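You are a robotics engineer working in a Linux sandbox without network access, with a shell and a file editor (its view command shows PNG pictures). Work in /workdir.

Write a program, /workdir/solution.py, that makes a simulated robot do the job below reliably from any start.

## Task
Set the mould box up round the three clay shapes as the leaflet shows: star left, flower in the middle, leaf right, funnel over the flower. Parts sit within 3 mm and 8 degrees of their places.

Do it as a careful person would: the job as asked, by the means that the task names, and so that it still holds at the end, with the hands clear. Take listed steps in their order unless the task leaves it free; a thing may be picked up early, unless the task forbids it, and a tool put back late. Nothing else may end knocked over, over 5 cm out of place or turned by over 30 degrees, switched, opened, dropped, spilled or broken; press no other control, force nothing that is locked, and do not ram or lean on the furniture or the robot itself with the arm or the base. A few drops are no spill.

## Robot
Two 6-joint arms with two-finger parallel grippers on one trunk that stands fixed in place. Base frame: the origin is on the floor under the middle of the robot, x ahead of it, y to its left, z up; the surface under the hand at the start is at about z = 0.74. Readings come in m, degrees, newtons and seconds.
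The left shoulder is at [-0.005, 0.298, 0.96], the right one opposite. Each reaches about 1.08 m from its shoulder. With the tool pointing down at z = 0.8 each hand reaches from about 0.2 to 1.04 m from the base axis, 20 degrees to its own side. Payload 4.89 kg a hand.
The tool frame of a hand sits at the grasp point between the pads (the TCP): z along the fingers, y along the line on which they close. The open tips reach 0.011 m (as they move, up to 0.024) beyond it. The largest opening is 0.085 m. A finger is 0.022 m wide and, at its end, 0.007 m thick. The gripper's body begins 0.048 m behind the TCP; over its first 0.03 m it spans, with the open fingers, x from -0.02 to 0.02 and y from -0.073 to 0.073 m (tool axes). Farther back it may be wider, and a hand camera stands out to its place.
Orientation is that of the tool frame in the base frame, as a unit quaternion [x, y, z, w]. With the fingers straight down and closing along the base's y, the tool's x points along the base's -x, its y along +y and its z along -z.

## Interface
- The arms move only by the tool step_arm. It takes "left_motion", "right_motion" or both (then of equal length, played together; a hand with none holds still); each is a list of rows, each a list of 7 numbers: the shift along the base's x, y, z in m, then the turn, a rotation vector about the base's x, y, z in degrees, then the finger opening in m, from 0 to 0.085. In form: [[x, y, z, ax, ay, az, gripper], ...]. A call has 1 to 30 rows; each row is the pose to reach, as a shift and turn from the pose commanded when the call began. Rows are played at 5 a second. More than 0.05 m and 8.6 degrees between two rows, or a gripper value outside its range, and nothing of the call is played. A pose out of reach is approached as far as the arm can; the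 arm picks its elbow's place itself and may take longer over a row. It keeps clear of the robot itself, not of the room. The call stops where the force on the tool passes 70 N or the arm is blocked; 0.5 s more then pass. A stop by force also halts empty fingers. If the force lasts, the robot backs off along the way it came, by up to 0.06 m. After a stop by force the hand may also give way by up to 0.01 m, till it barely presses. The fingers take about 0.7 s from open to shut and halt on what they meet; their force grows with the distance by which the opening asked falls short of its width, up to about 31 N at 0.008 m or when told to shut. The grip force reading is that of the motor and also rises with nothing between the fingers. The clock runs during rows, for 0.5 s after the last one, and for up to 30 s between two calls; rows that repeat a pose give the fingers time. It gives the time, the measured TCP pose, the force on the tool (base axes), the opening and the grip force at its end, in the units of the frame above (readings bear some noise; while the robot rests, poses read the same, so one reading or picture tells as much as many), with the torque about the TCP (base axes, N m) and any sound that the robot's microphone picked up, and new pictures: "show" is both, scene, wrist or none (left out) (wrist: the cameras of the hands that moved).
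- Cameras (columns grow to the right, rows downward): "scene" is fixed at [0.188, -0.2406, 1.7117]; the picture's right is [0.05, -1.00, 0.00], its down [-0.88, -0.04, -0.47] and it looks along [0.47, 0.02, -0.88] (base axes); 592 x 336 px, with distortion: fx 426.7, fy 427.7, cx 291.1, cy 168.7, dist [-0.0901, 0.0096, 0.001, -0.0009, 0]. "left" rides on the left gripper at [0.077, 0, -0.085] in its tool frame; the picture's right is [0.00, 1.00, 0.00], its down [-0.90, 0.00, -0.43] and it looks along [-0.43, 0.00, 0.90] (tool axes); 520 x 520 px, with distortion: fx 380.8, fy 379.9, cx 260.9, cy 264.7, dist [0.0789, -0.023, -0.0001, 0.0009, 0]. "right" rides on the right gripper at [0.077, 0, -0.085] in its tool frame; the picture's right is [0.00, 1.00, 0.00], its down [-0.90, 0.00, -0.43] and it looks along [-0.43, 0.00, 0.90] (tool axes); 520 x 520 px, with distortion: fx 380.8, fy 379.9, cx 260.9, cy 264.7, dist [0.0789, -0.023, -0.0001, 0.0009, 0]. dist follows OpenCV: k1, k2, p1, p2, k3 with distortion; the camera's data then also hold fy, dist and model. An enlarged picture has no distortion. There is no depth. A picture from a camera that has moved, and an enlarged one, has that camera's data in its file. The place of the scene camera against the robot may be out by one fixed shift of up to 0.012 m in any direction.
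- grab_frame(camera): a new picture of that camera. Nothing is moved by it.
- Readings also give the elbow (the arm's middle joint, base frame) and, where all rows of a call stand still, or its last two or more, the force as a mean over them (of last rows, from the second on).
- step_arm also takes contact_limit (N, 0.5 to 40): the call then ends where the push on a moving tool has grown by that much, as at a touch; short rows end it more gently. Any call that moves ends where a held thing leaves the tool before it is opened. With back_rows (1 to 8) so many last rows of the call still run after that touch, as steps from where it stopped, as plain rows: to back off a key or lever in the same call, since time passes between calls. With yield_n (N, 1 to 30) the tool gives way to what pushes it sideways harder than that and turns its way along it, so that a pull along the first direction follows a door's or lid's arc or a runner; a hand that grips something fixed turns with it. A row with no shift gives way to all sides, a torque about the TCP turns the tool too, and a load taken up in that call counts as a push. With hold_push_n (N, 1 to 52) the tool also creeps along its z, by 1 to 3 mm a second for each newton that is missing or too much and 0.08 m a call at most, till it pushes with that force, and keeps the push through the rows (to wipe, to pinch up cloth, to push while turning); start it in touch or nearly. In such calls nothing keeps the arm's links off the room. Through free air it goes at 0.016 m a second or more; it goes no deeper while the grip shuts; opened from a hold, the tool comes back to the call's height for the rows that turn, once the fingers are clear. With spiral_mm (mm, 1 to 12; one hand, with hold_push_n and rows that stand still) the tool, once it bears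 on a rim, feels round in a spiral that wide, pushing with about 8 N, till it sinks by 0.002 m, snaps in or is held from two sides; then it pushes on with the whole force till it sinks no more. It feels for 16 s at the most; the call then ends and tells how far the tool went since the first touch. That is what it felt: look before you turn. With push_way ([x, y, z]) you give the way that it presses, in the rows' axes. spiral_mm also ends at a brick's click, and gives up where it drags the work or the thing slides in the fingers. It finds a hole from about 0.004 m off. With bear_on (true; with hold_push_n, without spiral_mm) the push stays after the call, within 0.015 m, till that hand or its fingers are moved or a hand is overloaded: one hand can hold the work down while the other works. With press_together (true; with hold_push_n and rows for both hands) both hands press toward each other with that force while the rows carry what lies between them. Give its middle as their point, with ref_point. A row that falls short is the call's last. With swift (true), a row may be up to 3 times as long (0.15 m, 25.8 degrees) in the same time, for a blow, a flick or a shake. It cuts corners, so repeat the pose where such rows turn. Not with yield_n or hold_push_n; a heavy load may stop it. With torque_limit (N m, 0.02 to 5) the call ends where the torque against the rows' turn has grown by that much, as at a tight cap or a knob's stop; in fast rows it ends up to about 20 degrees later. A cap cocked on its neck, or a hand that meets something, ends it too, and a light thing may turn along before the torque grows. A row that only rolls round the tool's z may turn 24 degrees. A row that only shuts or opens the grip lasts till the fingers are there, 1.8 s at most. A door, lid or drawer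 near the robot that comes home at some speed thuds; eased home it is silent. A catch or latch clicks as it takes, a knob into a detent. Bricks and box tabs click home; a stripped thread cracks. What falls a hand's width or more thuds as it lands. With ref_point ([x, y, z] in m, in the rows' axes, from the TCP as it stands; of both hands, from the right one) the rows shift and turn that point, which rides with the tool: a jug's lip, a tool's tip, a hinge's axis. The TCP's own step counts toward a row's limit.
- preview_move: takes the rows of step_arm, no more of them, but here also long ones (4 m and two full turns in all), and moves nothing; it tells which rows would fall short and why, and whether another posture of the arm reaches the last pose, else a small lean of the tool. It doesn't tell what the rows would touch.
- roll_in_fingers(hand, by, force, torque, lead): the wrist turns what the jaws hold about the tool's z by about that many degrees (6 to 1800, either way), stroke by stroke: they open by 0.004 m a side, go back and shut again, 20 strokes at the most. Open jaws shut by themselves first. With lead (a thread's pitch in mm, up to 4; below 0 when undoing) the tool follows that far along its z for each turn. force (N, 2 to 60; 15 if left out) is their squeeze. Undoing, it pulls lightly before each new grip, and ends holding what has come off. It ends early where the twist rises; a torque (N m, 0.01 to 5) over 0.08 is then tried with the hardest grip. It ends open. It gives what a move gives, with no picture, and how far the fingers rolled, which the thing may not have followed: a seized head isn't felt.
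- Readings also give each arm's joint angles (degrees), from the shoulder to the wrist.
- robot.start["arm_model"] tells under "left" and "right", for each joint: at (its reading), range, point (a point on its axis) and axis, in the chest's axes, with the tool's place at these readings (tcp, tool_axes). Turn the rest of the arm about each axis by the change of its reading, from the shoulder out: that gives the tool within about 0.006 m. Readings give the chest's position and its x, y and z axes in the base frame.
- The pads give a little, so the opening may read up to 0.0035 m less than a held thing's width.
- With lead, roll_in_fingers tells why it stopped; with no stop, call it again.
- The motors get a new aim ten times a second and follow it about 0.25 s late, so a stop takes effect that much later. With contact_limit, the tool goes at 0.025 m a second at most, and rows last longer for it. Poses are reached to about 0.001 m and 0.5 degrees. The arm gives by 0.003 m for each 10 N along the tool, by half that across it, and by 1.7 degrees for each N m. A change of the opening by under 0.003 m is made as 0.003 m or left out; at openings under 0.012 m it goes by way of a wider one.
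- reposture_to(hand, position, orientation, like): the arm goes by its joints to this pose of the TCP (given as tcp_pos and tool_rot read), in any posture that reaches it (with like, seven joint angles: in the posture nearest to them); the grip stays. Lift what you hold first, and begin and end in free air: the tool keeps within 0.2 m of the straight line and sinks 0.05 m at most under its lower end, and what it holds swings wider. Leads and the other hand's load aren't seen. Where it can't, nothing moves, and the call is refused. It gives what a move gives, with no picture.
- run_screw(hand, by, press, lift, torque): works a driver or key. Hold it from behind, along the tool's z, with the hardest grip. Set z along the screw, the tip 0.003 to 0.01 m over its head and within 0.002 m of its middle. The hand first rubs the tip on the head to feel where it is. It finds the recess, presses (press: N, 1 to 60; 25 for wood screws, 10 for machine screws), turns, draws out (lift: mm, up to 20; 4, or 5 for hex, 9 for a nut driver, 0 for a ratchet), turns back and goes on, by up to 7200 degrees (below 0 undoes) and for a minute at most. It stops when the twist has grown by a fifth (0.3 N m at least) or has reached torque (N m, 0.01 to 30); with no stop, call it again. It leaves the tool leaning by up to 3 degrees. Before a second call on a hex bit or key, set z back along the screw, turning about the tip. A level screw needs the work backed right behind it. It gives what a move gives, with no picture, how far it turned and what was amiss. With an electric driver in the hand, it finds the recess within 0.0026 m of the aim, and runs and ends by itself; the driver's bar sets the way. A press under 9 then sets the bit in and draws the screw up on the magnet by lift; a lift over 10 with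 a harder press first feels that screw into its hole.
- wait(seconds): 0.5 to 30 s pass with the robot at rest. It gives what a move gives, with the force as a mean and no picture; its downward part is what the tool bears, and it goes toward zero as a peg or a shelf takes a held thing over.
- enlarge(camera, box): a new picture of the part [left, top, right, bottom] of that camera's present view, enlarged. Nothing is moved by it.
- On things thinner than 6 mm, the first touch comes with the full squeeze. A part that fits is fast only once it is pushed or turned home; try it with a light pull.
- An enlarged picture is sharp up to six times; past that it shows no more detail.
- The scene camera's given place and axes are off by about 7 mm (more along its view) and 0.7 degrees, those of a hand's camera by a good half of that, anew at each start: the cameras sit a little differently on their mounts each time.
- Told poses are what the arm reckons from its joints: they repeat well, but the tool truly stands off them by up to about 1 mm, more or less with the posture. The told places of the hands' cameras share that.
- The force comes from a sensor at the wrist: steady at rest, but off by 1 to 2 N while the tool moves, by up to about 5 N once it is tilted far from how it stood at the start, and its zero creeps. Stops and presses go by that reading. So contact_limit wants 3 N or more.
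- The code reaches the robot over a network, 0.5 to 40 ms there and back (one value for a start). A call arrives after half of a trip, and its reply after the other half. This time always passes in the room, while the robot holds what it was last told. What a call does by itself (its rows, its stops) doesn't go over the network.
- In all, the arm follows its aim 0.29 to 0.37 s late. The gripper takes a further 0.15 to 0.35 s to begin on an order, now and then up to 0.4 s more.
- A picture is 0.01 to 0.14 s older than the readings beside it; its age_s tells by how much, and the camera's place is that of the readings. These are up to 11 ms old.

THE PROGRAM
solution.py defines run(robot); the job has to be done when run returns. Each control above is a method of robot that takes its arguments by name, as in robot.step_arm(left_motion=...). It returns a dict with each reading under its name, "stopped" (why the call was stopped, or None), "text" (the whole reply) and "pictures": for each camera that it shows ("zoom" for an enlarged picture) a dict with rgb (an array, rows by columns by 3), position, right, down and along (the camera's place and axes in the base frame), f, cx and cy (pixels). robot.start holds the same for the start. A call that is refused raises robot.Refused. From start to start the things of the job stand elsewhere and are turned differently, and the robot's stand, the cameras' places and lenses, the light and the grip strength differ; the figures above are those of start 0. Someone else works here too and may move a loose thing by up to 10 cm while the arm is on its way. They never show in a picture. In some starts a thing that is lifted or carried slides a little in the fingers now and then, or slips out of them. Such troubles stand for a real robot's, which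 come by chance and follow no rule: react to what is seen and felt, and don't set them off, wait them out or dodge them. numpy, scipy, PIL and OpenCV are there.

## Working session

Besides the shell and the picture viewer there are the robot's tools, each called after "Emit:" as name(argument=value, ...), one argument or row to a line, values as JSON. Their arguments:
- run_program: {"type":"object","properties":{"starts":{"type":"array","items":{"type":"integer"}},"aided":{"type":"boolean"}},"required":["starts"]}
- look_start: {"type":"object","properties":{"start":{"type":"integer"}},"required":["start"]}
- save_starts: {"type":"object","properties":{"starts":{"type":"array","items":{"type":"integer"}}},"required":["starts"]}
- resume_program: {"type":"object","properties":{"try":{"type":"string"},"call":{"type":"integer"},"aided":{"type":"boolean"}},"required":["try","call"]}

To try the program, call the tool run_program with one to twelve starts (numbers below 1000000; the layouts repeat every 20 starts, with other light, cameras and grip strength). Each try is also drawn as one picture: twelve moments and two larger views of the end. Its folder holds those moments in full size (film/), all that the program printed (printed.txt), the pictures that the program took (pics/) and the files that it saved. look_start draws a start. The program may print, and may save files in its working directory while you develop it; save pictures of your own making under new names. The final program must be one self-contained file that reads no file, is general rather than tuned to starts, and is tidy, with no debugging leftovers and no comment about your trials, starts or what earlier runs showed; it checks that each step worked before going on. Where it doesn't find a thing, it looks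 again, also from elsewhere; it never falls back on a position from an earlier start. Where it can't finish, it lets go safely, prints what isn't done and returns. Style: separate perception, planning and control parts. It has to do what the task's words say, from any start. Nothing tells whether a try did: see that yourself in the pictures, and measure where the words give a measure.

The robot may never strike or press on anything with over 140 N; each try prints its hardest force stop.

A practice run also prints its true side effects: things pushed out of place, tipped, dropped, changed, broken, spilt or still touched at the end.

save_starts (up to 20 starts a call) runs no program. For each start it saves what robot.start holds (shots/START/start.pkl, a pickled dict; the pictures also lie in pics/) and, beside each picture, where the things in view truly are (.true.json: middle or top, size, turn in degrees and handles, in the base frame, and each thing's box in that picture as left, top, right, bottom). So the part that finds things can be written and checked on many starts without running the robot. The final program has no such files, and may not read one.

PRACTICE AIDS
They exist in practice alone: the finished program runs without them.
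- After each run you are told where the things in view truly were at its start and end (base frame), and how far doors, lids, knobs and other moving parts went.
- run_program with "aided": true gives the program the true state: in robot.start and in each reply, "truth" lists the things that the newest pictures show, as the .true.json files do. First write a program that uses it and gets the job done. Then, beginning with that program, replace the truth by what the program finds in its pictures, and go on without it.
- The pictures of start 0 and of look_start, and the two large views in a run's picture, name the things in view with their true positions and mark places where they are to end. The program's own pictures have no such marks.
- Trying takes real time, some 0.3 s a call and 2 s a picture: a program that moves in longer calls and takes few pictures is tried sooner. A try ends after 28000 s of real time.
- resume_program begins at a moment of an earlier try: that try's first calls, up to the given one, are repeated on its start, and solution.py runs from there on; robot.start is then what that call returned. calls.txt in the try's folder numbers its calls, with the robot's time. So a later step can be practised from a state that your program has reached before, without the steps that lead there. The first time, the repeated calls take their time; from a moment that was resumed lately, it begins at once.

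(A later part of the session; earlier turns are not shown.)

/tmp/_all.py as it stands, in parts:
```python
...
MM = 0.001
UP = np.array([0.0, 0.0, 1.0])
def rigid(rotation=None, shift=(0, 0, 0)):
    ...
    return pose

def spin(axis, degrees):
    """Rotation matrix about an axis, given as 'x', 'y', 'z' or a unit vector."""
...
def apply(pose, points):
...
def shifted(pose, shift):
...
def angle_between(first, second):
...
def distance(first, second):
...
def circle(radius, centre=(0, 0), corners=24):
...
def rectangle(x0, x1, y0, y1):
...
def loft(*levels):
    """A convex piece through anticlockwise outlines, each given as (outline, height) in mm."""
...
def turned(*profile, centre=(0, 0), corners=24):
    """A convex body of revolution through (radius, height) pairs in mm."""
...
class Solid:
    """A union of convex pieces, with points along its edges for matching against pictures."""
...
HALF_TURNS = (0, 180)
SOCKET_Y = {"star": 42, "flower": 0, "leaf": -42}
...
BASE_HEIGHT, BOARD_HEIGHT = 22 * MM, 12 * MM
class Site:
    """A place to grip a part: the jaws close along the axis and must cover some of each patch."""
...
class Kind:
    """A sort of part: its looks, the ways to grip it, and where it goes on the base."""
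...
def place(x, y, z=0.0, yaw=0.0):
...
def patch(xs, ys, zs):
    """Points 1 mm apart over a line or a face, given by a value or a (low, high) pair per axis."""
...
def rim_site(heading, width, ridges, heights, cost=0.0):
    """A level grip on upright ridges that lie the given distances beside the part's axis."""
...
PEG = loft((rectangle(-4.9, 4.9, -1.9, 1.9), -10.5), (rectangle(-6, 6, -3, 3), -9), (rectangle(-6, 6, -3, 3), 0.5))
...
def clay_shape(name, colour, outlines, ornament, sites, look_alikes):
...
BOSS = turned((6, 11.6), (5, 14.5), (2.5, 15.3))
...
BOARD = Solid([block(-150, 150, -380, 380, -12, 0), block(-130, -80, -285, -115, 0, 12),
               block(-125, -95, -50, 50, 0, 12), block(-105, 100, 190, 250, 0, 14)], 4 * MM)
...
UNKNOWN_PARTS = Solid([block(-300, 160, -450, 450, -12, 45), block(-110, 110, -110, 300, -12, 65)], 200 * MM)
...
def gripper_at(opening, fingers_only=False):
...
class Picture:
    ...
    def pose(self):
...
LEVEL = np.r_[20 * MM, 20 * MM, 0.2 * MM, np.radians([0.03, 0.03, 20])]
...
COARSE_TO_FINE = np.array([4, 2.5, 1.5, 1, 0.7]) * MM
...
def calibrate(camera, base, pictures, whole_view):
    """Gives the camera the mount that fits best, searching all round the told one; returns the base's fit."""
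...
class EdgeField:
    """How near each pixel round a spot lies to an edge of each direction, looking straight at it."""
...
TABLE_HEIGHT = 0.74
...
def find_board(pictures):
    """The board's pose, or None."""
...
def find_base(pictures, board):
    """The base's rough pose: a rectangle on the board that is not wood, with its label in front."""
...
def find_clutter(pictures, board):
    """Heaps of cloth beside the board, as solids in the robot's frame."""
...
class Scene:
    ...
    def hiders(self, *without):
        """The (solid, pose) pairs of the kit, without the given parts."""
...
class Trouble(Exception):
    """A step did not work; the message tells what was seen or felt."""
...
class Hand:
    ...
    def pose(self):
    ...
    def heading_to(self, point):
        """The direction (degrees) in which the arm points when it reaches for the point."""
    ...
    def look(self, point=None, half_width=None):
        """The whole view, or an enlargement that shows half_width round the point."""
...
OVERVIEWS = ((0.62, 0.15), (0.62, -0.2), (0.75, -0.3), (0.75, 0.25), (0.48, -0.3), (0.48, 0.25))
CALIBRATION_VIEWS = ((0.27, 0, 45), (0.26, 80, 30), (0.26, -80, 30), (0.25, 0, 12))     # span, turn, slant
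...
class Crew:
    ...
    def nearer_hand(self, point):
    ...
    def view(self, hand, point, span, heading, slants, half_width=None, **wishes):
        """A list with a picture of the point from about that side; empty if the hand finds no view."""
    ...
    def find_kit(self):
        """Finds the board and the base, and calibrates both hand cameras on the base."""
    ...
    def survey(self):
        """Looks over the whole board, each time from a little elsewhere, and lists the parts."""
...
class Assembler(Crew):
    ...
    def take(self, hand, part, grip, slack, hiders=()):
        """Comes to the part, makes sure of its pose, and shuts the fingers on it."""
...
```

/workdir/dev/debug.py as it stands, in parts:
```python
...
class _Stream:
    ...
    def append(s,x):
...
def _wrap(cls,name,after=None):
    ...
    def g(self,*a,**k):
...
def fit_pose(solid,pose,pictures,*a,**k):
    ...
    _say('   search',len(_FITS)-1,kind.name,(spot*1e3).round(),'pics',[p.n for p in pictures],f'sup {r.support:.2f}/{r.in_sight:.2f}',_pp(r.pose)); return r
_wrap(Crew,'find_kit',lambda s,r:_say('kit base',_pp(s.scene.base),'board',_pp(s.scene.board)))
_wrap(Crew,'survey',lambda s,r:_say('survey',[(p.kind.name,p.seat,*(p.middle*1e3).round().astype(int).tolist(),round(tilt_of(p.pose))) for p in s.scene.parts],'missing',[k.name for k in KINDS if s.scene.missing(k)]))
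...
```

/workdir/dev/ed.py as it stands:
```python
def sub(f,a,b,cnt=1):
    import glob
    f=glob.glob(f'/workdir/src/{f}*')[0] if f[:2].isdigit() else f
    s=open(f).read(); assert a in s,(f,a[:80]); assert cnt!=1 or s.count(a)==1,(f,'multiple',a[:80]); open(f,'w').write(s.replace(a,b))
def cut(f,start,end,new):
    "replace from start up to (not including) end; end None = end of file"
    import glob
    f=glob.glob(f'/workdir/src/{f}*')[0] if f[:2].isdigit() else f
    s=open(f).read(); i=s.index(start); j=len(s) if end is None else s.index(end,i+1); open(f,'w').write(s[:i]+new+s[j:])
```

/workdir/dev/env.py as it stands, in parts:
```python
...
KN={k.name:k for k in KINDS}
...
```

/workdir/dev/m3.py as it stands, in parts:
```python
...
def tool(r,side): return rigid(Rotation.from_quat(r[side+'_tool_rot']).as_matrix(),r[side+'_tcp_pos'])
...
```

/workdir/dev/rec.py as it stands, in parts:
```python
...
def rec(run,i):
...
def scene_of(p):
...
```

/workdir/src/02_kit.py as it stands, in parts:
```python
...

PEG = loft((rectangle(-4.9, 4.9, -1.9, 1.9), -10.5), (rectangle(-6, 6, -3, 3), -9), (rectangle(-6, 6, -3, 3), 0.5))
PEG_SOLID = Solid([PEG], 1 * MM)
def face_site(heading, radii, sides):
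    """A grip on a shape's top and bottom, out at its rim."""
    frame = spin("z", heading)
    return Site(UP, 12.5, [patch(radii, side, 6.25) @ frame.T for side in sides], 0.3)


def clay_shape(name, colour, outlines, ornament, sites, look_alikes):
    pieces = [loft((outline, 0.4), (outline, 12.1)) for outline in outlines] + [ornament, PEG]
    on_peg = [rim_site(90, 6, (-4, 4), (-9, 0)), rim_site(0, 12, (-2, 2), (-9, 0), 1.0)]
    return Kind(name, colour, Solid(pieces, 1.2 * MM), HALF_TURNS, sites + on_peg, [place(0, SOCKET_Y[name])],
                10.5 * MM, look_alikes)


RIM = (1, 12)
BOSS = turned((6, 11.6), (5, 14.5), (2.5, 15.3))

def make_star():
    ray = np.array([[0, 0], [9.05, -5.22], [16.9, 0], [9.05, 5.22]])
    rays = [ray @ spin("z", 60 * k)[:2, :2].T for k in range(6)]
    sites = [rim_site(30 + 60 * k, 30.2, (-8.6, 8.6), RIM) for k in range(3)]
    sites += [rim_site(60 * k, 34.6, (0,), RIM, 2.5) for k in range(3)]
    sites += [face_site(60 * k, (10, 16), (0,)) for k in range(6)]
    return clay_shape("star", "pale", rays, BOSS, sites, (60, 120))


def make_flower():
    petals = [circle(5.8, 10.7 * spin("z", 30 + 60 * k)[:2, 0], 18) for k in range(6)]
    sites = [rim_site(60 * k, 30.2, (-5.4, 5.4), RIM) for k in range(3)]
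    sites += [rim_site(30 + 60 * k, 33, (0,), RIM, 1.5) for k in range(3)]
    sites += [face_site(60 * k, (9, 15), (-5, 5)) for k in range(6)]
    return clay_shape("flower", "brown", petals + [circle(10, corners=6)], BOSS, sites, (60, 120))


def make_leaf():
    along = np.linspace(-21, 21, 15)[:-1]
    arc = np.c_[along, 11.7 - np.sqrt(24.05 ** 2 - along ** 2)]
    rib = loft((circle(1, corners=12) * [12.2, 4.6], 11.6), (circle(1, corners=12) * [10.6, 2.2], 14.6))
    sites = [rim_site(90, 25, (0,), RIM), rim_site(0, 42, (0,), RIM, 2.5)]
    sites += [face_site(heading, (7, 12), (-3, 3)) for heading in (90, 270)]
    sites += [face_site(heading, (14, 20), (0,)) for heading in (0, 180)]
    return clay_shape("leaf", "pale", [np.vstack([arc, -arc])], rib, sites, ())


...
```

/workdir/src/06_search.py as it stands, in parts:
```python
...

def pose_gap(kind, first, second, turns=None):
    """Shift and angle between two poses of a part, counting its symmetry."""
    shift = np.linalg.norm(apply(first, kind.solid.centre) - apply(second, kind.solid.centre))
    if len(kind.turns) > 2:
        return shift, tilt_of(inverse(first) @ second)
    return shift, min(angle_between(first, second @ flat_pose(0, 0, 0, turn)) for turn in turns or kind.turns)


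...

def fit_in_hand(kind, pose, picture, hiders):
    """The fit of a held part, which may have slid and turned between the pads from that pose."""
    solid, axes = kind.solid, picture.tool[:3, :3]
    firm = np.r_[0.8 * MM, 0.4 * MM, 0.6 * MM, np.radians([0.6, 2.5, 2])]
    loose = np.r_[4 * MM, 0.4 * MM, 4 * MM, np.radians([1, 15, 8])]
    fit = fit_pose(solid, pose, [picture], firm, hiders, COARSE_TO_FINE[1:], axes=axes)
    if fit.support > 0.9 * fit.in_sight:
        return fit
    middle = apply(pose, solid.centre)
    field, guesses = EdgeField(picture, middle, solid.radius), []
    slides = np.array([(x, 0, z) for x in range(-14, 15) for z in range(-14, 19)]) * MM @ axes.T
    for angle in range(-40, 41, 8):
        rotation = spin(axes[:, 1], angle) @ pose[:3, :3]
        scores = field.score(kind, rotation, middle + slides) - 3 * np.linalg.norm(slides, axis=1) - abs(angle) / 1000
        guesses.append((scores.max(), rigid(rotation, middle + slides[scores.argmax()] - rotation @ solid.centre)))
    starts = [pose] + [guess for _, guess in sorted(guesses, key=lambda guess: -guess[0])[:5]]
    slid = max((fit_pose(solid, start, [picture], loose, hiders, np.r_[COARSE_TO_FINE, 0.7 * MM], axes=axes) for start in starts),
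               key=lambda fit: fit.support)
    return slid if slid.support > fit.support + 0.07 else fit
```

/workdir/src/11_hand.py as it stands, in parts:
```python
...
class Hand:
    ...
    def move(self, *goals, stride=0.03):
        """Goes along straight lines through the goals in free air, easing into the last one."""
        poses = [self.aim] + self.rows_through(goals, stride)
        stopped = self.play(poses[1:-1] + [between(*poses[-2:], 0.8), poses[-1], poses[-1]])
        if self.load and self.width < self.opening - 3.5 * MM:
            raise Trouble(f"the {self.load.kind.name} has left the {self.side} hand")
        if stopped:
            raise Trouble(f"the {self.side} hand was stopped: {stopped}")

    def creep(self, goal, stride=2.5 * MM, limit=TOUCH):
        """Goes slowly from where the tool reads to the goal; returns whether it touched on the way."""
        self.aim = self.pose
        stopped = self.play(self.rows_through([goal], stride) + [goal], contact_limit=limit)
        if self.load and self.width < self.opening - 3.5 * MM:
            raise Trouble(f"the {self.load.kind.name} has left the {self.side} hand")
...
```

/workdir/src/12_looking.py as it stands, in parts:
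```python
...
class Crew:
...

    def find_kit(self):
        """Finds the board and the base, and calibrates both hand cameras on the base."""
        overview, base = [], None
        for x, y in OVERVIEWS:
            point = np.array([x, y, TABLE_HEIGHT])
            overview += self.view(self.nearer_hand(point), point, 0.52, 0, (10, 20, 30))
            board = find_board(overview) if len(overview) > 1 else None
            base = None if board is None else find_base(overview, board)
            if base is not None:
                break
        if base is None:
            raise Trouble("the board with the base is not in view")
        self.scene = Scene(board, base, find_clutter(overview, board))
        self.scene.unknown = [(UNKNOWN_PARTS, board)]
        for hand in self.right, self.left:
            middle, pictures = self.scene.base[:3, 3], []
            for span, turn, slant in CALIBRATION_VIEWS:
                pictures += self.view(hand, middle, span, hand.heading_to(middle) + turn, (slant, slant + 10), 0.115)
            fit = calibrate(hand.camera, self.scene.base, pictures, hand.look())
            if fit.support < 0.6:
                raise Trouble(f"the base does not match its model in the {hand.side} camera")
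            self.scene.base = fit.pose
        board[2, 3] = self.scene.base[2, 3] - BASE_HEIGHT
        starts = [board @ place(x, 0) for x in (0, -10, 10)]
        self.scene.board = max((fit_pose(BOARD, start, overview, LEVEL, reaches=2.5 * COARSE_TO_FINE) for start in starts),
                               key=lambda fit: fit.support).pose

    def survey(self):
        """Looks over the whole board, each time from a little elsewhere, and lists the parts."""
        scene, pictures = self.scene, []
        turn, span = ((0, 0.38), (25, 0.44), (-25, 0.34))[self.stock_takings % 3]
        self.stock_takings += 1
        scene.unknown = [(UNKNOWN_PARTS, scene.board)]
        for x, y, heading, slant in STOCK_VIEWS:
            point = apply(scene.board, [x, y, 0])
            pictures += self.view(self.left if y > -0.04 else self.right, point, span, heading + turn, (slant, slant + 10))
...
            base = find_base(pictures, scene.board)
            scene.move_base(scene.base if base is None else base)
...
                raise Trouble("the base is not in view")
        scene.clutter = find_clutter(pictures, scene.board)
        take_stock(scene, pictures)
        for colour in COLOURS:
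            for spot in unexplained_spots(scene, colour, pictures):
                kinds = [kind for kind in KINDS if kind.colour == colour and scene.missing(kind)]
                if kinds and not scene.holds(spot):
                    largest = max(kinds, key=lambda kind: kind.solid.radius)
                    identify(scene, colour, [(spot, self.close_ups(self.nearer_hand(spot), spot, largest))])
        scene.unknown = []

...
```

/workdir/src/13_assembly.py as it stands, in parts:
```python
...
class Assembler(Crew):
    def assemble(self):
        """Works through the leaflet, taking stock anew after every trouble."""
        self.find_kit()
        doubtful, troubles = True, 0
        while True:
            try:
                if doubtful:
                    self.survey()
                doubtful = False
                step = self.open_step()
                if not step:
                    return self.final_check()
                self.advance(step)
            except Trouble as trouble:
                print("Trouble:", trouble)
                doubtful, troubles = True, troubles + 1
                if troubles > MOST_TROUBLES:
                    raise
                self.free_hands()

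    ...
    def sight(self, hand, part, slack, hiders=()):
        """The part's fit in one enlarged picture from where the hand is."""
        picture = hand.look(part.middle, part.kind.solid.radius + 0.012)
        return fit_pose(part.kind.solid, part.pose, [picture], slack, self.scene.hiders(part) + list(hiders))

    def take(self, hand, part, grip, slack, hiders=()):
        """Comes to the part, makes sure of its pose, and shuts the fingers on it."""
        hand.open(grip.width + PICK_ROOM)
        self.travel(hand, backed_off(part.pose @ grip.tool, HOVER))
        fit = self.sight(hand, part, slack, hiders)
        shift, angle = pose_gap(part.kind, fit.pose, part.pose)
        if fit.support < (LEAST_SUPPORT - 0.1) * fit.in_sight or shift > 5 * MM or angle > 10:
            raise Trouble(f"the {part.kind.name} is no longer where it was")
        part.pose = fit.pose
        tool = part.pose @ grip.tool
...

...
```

View /workdir/dev/a.png

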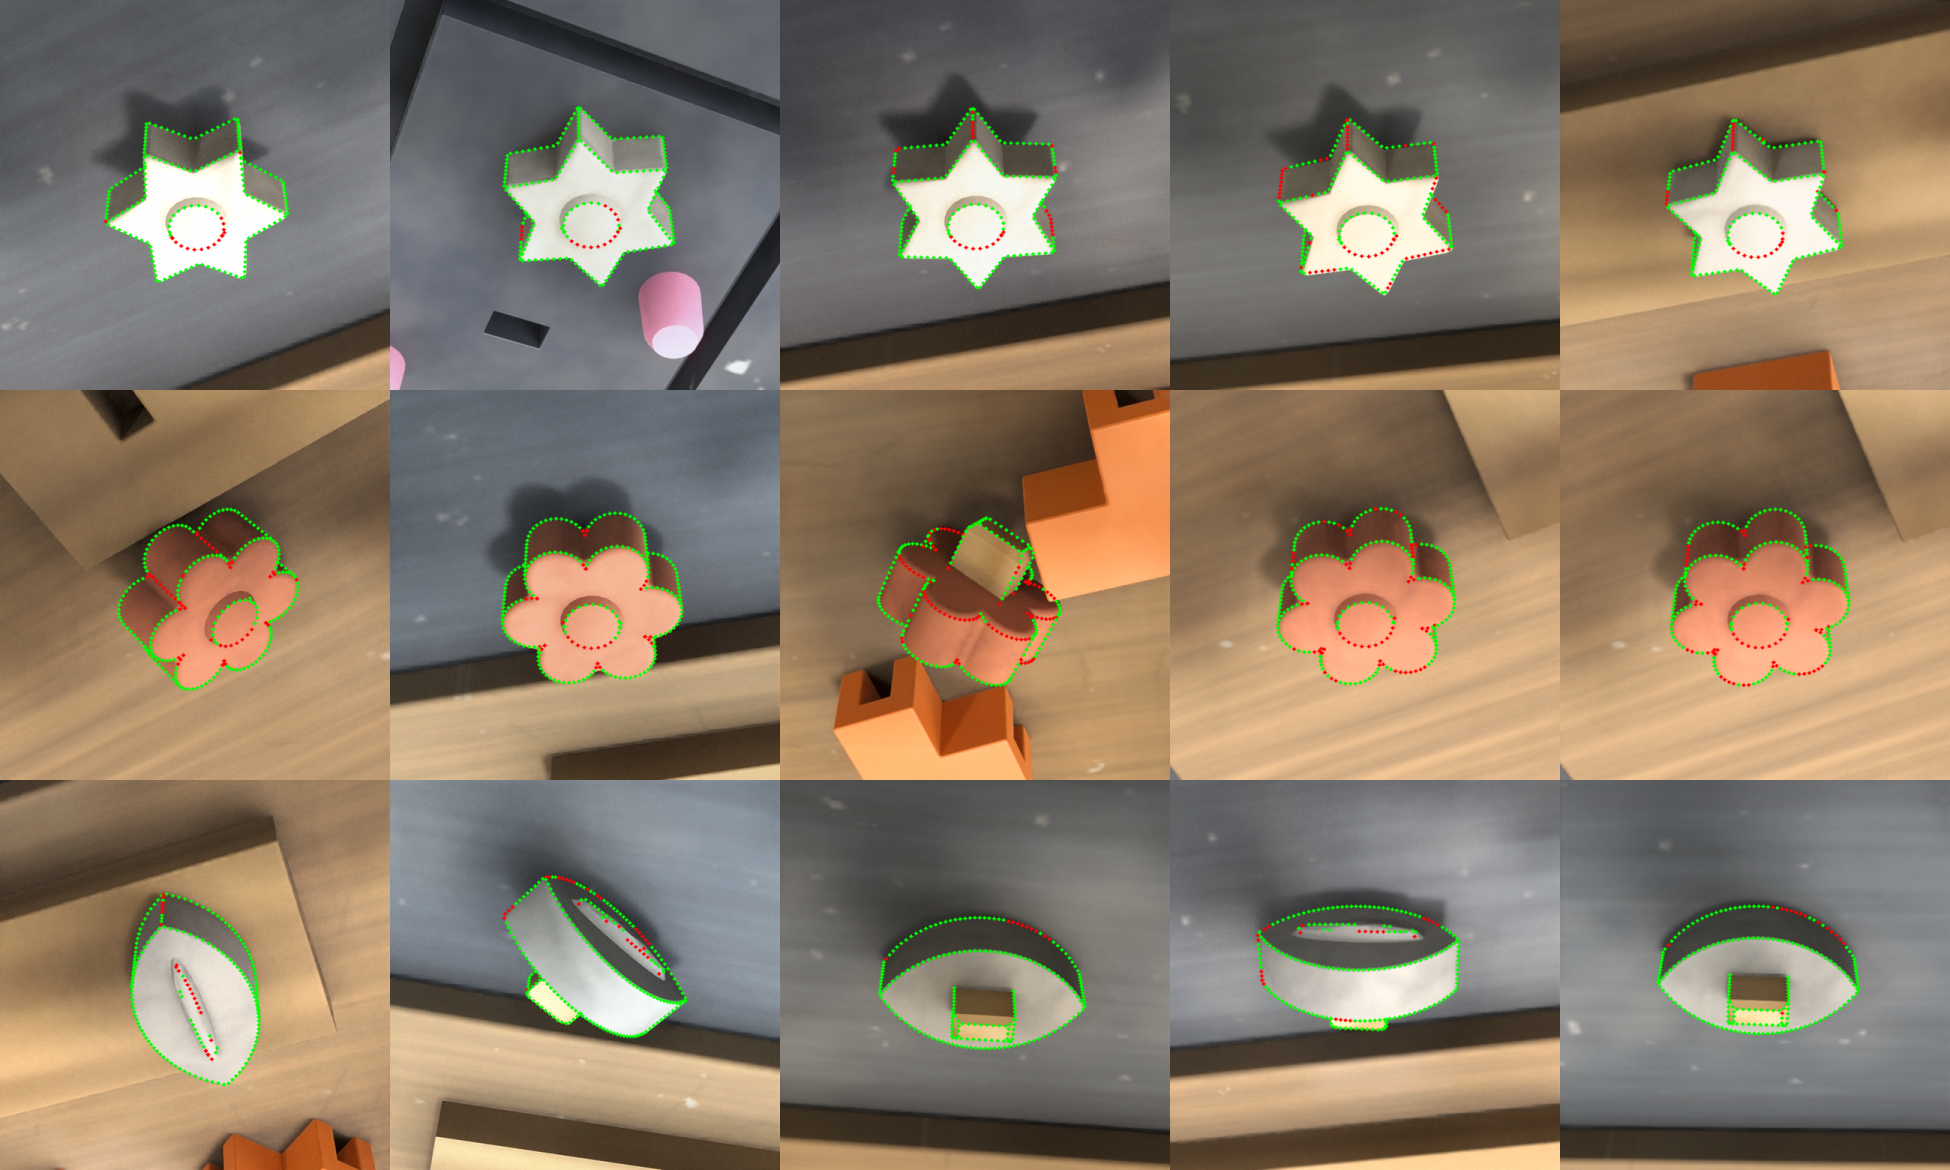

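```bash
cd /workdir/dev && python3 - <<'E'
from ed import *
sub('02',"PEG = loft((rectangle(-4.9, 4.9, -1.9, 1.9), -10.5), (rectangle(-6, 6, -3, 3), -9), (rectangle(-6, 6, -3, 3), 0.5))",
"PEG = loft((rectangle(-4.85, 4.85, -1.85, 1.85), -10), (rectangle(-6, 6, -3, 3), -8.5), (rectangle(-6, 6, -3, 3), 1))")
sub('02',"Site(UP, 12.5, [patch(radii, side, 6.25)","Site(UP, 13, [patch(radii, side, 6.5)")
cut('02','def clay_shape(','RIM = (1','''def clay_shape(name, colour, outlines, thickness, ornament, sites, look_alikes):
    pieces = [loft((outline, 6.55 - thickness / 2), (outline, 6.55 + thickness / 2)) for outline in outlines]
    on_peg = [rim_site(90, 6, (-4, 4), (-9, 0)), rim_site(0, 12, (-2, 2), (-9, 0), 1.0)]
    return Kind(name, colour, Solid(pieces + [ornament, PEG], 1.2 * MM), HALF_TURNS, sites + on_peg,
                [place(0, SOCKET_Y[name])], 10.3 * MM, look_alikes)


''')
sub('02',"BOSS = turned((6, 11.6), (5, 14.5), (2.5, 15.3))","BOSS = turned((5.9, 11.9), (5, 14.9), (2.5, 15.8))")
sub('02','"pale", rays, BOSS','"pale", rays, 11.3, BOSS')
sub('02','circle(5.8, 10.7 * spin','circle(5.7, 10.8 * spin')
sub('02','[circle(10, corners=6)], BOSS','[circle(10.8, corners=6)], 11.4, BOSS')
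sub('02',"rib = loft((circle(1, corners=12) * [12.2, 4.6], 11.6), (circle(1, corners=12) * [10.6, 2.2], 14.6))","rib = loft((circle(1, corners=12) * [12.2, 2.9], 12.7), (circle(1, corners=12) * [11.5, 1.25], 14.85))")
sub('02','[np.vstack([arc, -arc])], rib','[np.vstack([arc, -arc])], 12.65, rib')
sub('02','11.7 - np.sqrt(24.05 ** 2 - along ** 2)','11.78 - np.sqrt(24.08 ** 2 - along ** 2)')
cut('13',"        picture = hand.look(part.middle, part.kind.solid.radius + 0.012)","    def take(",'''        picture = hand.look(part.middle, part.kind.solid.radius + 0.012)
        return fit_nearby(part.kind, part.pose, picture, slack, self.scene.hiders(part) + list(hiders))

''')
cut('06','def fit_in_hand(',None,'''def fit_nearby(kind, pose, picture, slack, hiders):
    """The fit of a part that is turned much as in that pose, but may stand a few mm off it."""
    shifts = np.array(list(itertools.product(range(-5, 6), repeat=3))) * MM
    _, moved = EdgeField(picture, apply(pose, kind.solid.centre), kind.solid.radius).likeliest(kind, pose, shifts)
    unturned = fit_pose(kind.solid, moved, [picture], slack * np.repeat([1, 0.01], 3), hiders, expected=pose).pose
    fits = [fit_pose(kind.solid, start, [picture], slack, hiders, reaches, expected=pose)
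            for start, reaches in ((pose, COARSE_TO_FINE), (unturned, COARSE_TO_FINE[2:]))]
    return max(fits, key=lambda fit: fit.support - pose_gap(kind, fit.pose, pose)[1] / 100)


def fit_in_hand(kind, pose, picture, hiders):
    """The fit of a held part, which may have slid and turned between the pads from that pose."""
    solid, axes = kind.solid, picture.tool[:3, :3]
    firm = np.r_[0.8 * MM, 0.4 * MM, 0.6 * MM, np.radians([0.6, 2.5, 2])]
    loose = np.r_[4 * MM, 0.4 * MM, 4 * MM, np.radians([1, 15, 8])]
    fit = fit_pose(solid, pose, [picture], firm, hiders, COARSE_TO_FINE[1:], axes=axes)
    if fit.support > 0.9 * fit.in_sight:
        return fit
    middle = apply(pose, solid.centre)
    edges, guesses = EdgeField(picture, middle, solid.radius), []
    slides = np.array([(x, 0, z) for x in range(-14, 15) for z in range(-14, 19)]) * MM @ axes.T
    for angle in range(-40, 41, 8):
        rotation = spin(axes[:, 1], angle) @ pose[:3, :3]
        score, guess = edges.likeliest(kind, rigid(rotation, middle - rotation @ solid.centre), slides)
        guesses.append((score - abs(angle) / 1000, guess))
    starts = [pose] + [guess for _, guess in sorted(guesses, key=lambda guess: -guess[0])[:5]]
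    slid = max((fit_pose(solid, start, [picture], loose, hiders, axes=axes) for start in starts),
               key=lambda fit: fit.support)
    return slid if slid.support > fit.support + 0.07 else fit
''')
sub('06','''

def pose_gap(''','''
    def likeliest(self, kind, pose, shifts):
        """The score and the pose of the best match among shifts of the pose; short ones are preferred."""
        scores = self.score(kind, pose[:3, :3], apply(pose, kind.solid.centre) + shifts)
        scores -= 3 * np.linalg.norm(shifts, axis=1)
        return scores.max(), shifted(pose, shifts[scores.argmax()])


def pose_gap(''')
sub('11','''        if stopped:
            raise Trouble(f"the {self.side} hand was stopped: {stopped}")
''','''        if stopped:
            raise Trouble(f"the {self.side} hand was stopped: {stopped}")
        shortfall = distance(self.pose, self.aim) + 2 * MM * angle_between(self.pose, self.aim)
        if shortfall > 5 * MM:
            self.aim = self.pose
        if shortfall > 20 * MM:
            raise Trouble(f"the {self.side} hand fell short of its goal")
''')
cut('12','    def find_kit(self):','    def survey(self)','''    def find_kit(self, attempt):
        """Finds the board and the base, and calibrates both hand cameras on the base."""
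        self.scene, overview, base = None, [], None
        aside = (0, 20, -20)[attempt % 3]
        for x, y in OVERVIEWS:
            point = np.array([x, y, TABLE_HEIGHT])
            overview += self.view(self.nearer_hand(point), point, 0.52, aside, (10, 20, 30))
            board = find_board(overview) if len(overview) > 1 + attempt % 4 else None
            base = None if board is None else find_base(overview, board)
            if base is not None:
                break
        if base is None:
            raise Trouble("the board with the base is not in view")
        self.scene = Scene(board, base, find_clutter(overview, board), unknown=[(UNKNOWN_PARTS, board)])
        for hand in self.right, self.left:
            middle, pictures = self.scene.base[:3, 3], []
            for span, turn, slant in CALIBRATION_VIEWS:
                heading = hand.heading_to(middle) + turn + aside
                pictures += self.view(hand, middle, span, heading, (slant, slant + 10), 0.115)
            fit = calibrate(hand.camera, self.scene.base, pictures, hand.look())
            if fit.support < max(0.76 - 0.05 * attempt, 0.6):
                raise Trouble(f"the base does not match its model in the {hand.side} camera")
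            self.scene.base = fit.pose
        board[2, 3] = self.scene.base[2, 3] - BASE_HEIGHT
        fits = [fit_pose(BOARD, board @ place(x, 0), overview, LEVEL, reaches=2.5 * COARSE_TO_FINE) for x in (0, -10, 10)]
        self.scene.board = max(fits, key=lambda fit: fit.support).pose

''')
sub('13','''        self.find_kit()
        doubtful, troubles = True, 0
        while True:
            try:
                if doubtful:''','''        kit_found, doubtful, troubles = False, True, 0
        while True:
            try:
                if not kit_found:
                    self.find_kit(troubles)
                kit_found = True
                if doubtful:''')
sub('debug.py',"_wrap(Crew,'find_kit',lambda s,r:","_wrap(Crew,'find_kit',lambda s,r,a:")
E
cat > b5.py <<'E'
from rec import *
for a in sys.argv[1:]:
    run,i=a.split(':'); R=rec(run,i); S=[]; done=set()
    for name,pics,p0,p1 in R['fits']:
        p=R['P'][pics[0]]
        if not p.o['where'].endswith('take') or p.n in done: continue
        done.add(p.n); sc=scene_of(p); kind=KN[name]; ho='hand_over' in p.o['where']
        q=min([q for q in sc.parts if q.kind is kind and q.seat is None],key=lambda q:distance(q.pose,p0)); H=sc.hiders(q)
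        if ho: g=R['P'][p.n-1]; H+=[(gripper_at(g.opening),g.tool)]
        f=fit_nearby(kind,p0,p,np.r_[[1.5*MM]*3,np.radians([3]*3)] if ho else np.r_[[.7*MM]*3,np.radians([.7]*3)],H); sh,an=pose_gap(kind,f.pose,p0); s2,a2=pose_gap(kind,f.pose,p1)
        if ho or sh>2*MM or an>4 or s2>.8*MM or f.support<.7*f.in_sight: print(i,p.n,name,'HO'*ho,f'{f.support:.2f}/{f.in_sight:.2f} moved {sh*1e3:.1f} {an:.1f}  vs run {s2*1e3:.1f} {a2:.1f}')
E
(python3 b5.py 013:1 013:3 013:5 013:7 013:9 012:0 012:2 012:4 012:15 > o1.txt & python3 b5.py 013:14 013:16 013:17 013:18 012:6 012:11 012:12 012:13  > o2.txt; wait); cat o1.txt o2.txt
```

```text
1 50 leaf HO 0.92/1.00 moved 1.3 2.1  vs run 0.8 0.4
0 55 leaf  0.85/1.00 moved 1.0 0.7  vs run 1.0 0.7
0 196 bridge  0.07/1.00 moved 0.3 0.2  vs run 0.0 0.0
2 47 leaf HO 0.89/1.00 moved 1.7 1.5  vs run 0.3 0.9
2 56 flower HO 0.75/1.00 moved 1.0 0.8  vs run 0.2 4.8
4 57 leaf HO 0.87/1.00 moved 1.8 0.9  vs run 0.1 1.2
15 49 leaf  0.82/1.00 moved 0.5 2.1  vs run 1.1 1.9
15 67 leaf  0.83/1.00 moved 0.3 2.1  vs run 1.0 1.8
15 93 flower  0.69/1.00 moved 0.3 0.2  vs run 0.1 0.2
15 102 leaf HO 0.91/1.00 moved 2.4 1.5  vs run 0.9 1.4
14 74 flower  0.66/1.00 moved 1.0 1.0  vs run 0.5 0.9
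14 76 flower HO 0.81/1.00 moved 1.2 1.8  vs run 0.1 0.6
14 160 bridge  0.04/1.00 moved 0.9 0.4  vs run 0.0 0.0
16 25 stud HO 0.97/1.00 moved 0.2 1.3  vs run 0.0 0.0
16 50 leaf HO 0.90/1.00 moved 4.6 7.1  vs run 5.0 19.4
16 91 long wall  0.94/1.00 moved 2.4 0.5  vs run 0.1 0.2
16 100 long wall  0.98/1.00 moved 2.9 0.7  vs run 1.4 0.7
17 149 bridge  0.69/1.00 moved 0.2 0.1  vs run 0.0 0.0
18 86 long wall  0.99/1.00 moved 1.1 0.4  vs run 1.7 0.9
6 51 leaf HO 0.91/1.00 moved 1.0 1.5  vs run 0.4 0.7
11 54 star HO 0.81/1.00 moved 1.6 0.8  vs run 0.2 0.1
11 83 leaf HO 0.83/1.00 moved 1.4 1.7  vs run 0.5 0.4
12 52 leaf HO 0.86/1.00 moved 1.0 2.3  vs run 1.1 1.9
13 50 leaf HO 0.93/1.00 moved 1.0 1.8  vs run 1.3 0.9
13 57 flower  0.81/1.00 moved 0.7 0.2  vs run 0.9 0.2
13 76 flower HO 0.80/1.00 moved 1.4 4.3  vs run 1.9 3.8
13 83 star  0.01/1.00 moved 0.1 0.0  vs run 0.0 0.0
13 95 star  0.60/1.00 moved 0.3 0.6  vs run 0.7 0.7
13 97 star HO 0.85/1.00 moved 1.0 1.5  vs run 0.1 0.4
```

```bash
cd /workdir; ls src dev runs; wc -l src/*.py; cat dev/build.sh
```

```text
dev:
a.png
b.png
b1.py
b2.py
b3.py
b4.py
b5.py
brief.py
build.sh
c1.py
c2.py
c3.py
c4.py
d0.py
d1.py
d2.py
d3.py
debug.py
dim_bridge.pkl
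dim_clip.pkl
dim_flower.pkl
dim_leaf.pkl
dim_star.pkl
dim_stud.pkl
e1.py
e2.py
e3.py
e4.py
ed.py
env.py
f1.py
flower.png
g1.py
g2.py
k1.py
leaf.png
lib0.py
m1.py
m2.py
m3.py
m4.py
m_left.png
m_right.png
m_scene0.png
m_scene1.png
meas.py
mont.py
mountL.npy
mountR.npy
mounts.pkl
o1.txt
o2.txt
p1.py
p2.py
p3.py
parts.pkl
poses.pkl
rec.py
s1.py
s2.py
s3.py
s4.py
shapes2.pkl
sheet.py
shots
star.png
surveyonly.py
t1.py
t2.py
tab.py
tab2.py
tab3.py
v1.py
v2.py
v3.py

runs:
002_start1
003_start0
004_start0
005_start0
006_start0
007_start1
007_start4
008_start0
008_start10
008_start11
008_start12
008_start13
008_start15
008_start16
008_start19
008_start2
008_start3
008_start6
008_start9
009_start5
010_start0
010_start1
010_start10
010_start11
010_start12
010_start2
010_start3
010_start4
010_start6
010_start7
010_start8
010_start9
011_start10
011_start5
011_start8
012_start0
012_start1
012_start11
012_start12
012_start13
012_start15
012_start16
012_start2
012_start3
012_start4
012_start6
012_start9
013_start1
013_start14
013_start16
013_start17
013_start18
013_start19
013_start3
013_start5
013_start7
013_start9

src:
00_head.py
01_geometry.py
02_kit.py
03_robot_model.py
04_pictures.py
05_fitting.py
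06_search.py
07_colours.py
08_scene.py
09_paths.py
10_grips.py
11_hand.py
12_looking.py
13_assembly.py
    16 src/00_head.py
   174 src/01_geometry.py
   176 src/02_kit.py
    96 src/03_robot_model.py
    79 src/04_pictures.py
   159 src/05_fitting.py
   171 src/06_search.py
   145 src/07_colours.py
   205 src/08_scene.py
   120 src/09_paths.py
   244 src/10_grips.py
   111 src/11_hand.py
   157 src/12_looking.py
   239 src/13_assembly.py
  2092 total
#!/bin/bash
# build.sh [debug] [extra]
cd /workdir; python3 - "$@" <<'P'
import glob,sys
s='\n\n'.join(open(f).read().rstrip('\n')+'\n' for f in sorted(glob.glob('src/*.py')))
for a in sys.argv[1:]: s+='\n\n'+open(f'dev/{a}.py').read()
compile(s,'solution.py','exec'); open('solution.py','w').write(s); print(len(s.splitlines()),'lines')
P
```

```bash
cd /workdir; cat src/12_looking.py
```

```text
# =============================================================================================
# Control: moving the two hands about and looking
# =============================================================================================

OVERVIEWS = ((0.62, 0.15), (0.62, -0.2), (0.75, -0.3), (0.75, 0.25), (0.48, -0.3), (0.48, 0.25))
CALIBRATION_VIEWS = ((0.27, 0, 45), (0.26, 80, 30), (0.26, -80, 30), (0.25, 0, 12))     # span, turn, slant
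STOCK_VIEWS = (                                                                          # x, y, heading, slant
    (0.04, 0.2, -80, 30), (-0.08, 0.2, 0, 30), (-0.02, 0.28, 80, 15), (-0.08, 0.02, 80, 30), (0.04, -0.14, 80, 30),
    (-0.08, -0.22, 80, 15), (-0.08, -0.22, 0, 30), (0.04, -0.3, -80, 30), (-0.02, -0.06, -80, 15))
UNKNOWN_GROUND = Solid([block(0, 1500, -1000, 1000, 0, 950)], 500 * MM)


class Crew:
    """The two hands and what they know of the scene."""

    def __init__(self, robot):
        self.hands = self.left, self.right = Hand(robot, "left"), Hand(robot, "right")
        self.scene = None
        self.stock_takings = 0

    def other(self, hand):
        return self.right if hand is self.left else self.left

    def nearer_hand(self, point):
        return min(self.hands, key=lambda hand: np.linalg.norm(point - hand.kinematics.points[0]))

    def obstacles(self, hand, with_other=False):
        other = self.other(hand)
        solids = self.scene.solids(hand.load, other.load) if self.scene else [(UNKNOWN_GROUND, np.eye(4))]
        if not with_other:
            return Obstacles(solids)
        solids += [(gripper_at(other.opening), other.pose), (other.load.kind.solid, other.pose @ other.held)]
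        return Obstacles(solids, other.kinematics.link_balls(other.joints))

    def park(self, hand):
        if distance(hand.aim, hand.rest) > 0.01:
            hand.move(*plan_travel(hand, hand.rest, self.obstacles(hand)), stride=0.045)

    def travel(self, hand, goal):
        """Takes the hand to the goal, after the other one has made room unless it holds something."""
        other = self.other(hand)
        if not other.load:
            self.park(other)
        path = plan_travel(hand, goal, self.obstacles(hand, with_other=bool(other.load)))
        hand.move(*path, stride=0.03 if hand.load else 0.045)

    def view(self, hand, point, span, heading, slants, half_width=None, **wishes):
        """A list with a picture of the point from about that side; empty if the hand finds no view."""
        hand.open(WIDEST)
        pose = plan_view(hand, self.obstacles(hand), point, span, heading, slants, **wishes)
        if pose is None:
            return []
        self.travel(hand, pose)
        return [hand.look(None if half_width is None else point, half_width)]

    def find_kit(self, attempt):
        """Finds the board and the base, and calibrates both hand cameras on the base."""
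        self.scene, overview, base = None, [], None
        aside = (0, 20, -20)[attempt % 3]
        for x, y in OVERVIEWS:
            point = np.array([x, y, TABLE_HEIGHT])
            overview += self.view(self.nearer_hand(point), point, 0.52, aside, (10, 20, 30))
            board = find_board(overview) if len(overview) > 1 + attempt % 4 else None
            base = None if board is None else find_base(overview, board)
            if base is not None:
                break
        if base is None:
            raise Trouble("the board with the base is not in view")
        self.scene = Scene(board, base, find_clutter(overview, board), unknown=[(UNKNOWN_PARTS, board)])
        for hand in self.right, self.left:
            middle, pictures = self.scene.base[:3, 3], []
            for span, turn, slant in CALIBRATION_VIEWS:
                heading = hand.heading_to(middle) + turn + aside
                pictures += self.view(hand, middle, span, heading, (slant, slant + 10), 0.115)
            fit = calibrate(hand.camera, self.scene.base, pictures, hand.look())
            if fit.support < max(0.76 - 0.05 * attempt, 0.6):
                raise Trouble(f"the base does not match its model in the {hand.side} camera")
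            self.scene.base = fit.pose
        board[2, 3] = self.scene.base[2, 3] - BASE_HEIGHT
        fits = [fit_pose(BOARD, board @ place(x, 0), overview, LEVEL, reaches=2.5 * COARSE_TO_FINE) for x in (0, -10, 10)]
        self.scene.board = max(fits, key=lambda fit: fit.support).pose

    def survey(self):
        """Looks over the whole board, each time from a little elsewhere, and lists the parts."""
        scene, pictures = self.scene, []
        turn, span = ((0, 0.38), (25, 0.44), (-25, 0.34))[self.stock_takings % 3]
        self.stock_takings += 1
        scene.unknown = [(UNKNOWN_PARTS, scene.board)]
        for x, y, heading, slant in STOCK_VIEWS:
            point = apply(scene.board, [x, y, 0])
            pictures += self.view(self.left if y > -0.04 else self.right, point, span, heading + turn, (slant, slant + 10))
        if not self.refit_base(pictures, LEVEL, 8 * MM):
            base = find_base(pictures, scene.board)
            scene.move_base(scene.base if base is None else base)
            if not self.refit_base(pictures, LEVEL, 10 * MM):
                raise Trouble("the base is not in view")
        scene.clutter = find_clutter(pictures, scene.board)
        take_stock(scene, pictures)
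        for colour in COLOURS:
            for spot in unexplained_spots(scene, colour, pictures):
                kinds = [kind for kind in KINDS if kind.colour == colour and scene.missing(kind)]
                if kinds and not scene.holds(spot):
                    largest = max(kinds, key=lambda kind: kind.solid.radius)
                    identify(scene, colour, [(spot, self.close_ups(self.nearer_hand(spot), spot, largest))])
        scene.unknown = []

    def refit_base(self, pictures, slack, reach):
        """Moves the base, with what sits on it, to where the pictures show it, if they do."""
        scene = self.scene
        seated = [part for part in scene.parts if part.seat is not None]
        mould = make_mould(tuple((part.kind, part.seat) for part in seated))
        fit = max((fit_pose(mould, scene.base, pictures, slack, scene.part_solids(*seated), reaches)
                   for reaches in (COARSE_TO_FINE[2:], np.geomspace(reach, COARSE_TO_FINE[-1], 6))),
                  key=lambda fit: fit.support)
        if fit.support > LEAST_SUPPORT * fit.in_sight and fit.seen > 30:
            scene.move_base(fit.pose)
            return True
        return False

    def close_ups(self, hand, point, kind, part=None):
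        """Two enlarged pictures of a part of that kind at the point, from different sides."""
        targets = apply(part.pose, kind.solid.points[::15]) if part else point[None]
        hiders, pictures = self.scene.hiders(part), []
        for turn in (-35, 40):
            pictures += self.view(hand, point, viewing_span(kind), hand.heading_to(point) + turn, (35, 25, 48, 12),
                                  kind.solid.radius + 0.018, targets=targets, hiders=hiders, earlier=pictures)
        if not pictures:
            raise Trouble(f"the {hand.side} hand finds no view of the {kind.name}")
        return pictures

    def measure(self, hand, part):
        """Finds the part's exact pose from close by, with the way its peg lies."""
        scene, kind = self.scene, part.kind
        pictures, hiders = self.close_ups(hand, part.middle, kind, part), scene.hiders(part)
        fit = fit_pose(kind.solid, part.pose, pictures, NEARBY, hiders)
        if kind in SHAPES or fit.support < 0.65 * fit.in_sight:
            fresh = search_pose(kind, part.middle, pictures, hiders)
            fit = fresh if fresh.support > fit.support + 0.03 else fit
        if fit.support < LEAST_SUPPORT * fit.in_sight or fit.seen < 30:
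            scene.parts.remove(part)
            raise Trouble(f"the {kind.name} is no longer where it was")
        part.pose, part.measured = fit.pose, True
        if any(scene.sits(kind, part.pose, seat, 4) for seat in scene.free_seats(kind)):
            self.refit_base([hand.look(part.middle, 0.1)], BASE_DRIFT, 4 * MM)
            scene.settle(part)
        if kind is STUD:
            part.pose = with_level_x(part.pose)
        if kind.look_alikes and not turn_peg_by_slot(scene, part):
            pictures = list(pictures)
            for turn in (0, 50, -50):
                if turn_peg_by_sight(scene, part, pictures):
                    break
                peg = apply(part.pose, PEG_SOLID.points[::3])
                pictures += self.view(hand, peg.mean(0), 0.24, hand.heading_to(part.middle) + turn, (70, 58, 78, 45), 0.03,
                                      targets=peg, hiders=scene.hiders(), earlier=pictures[2:])
            else:
                turn_peg_by_sight(scene, part, pictures)
```

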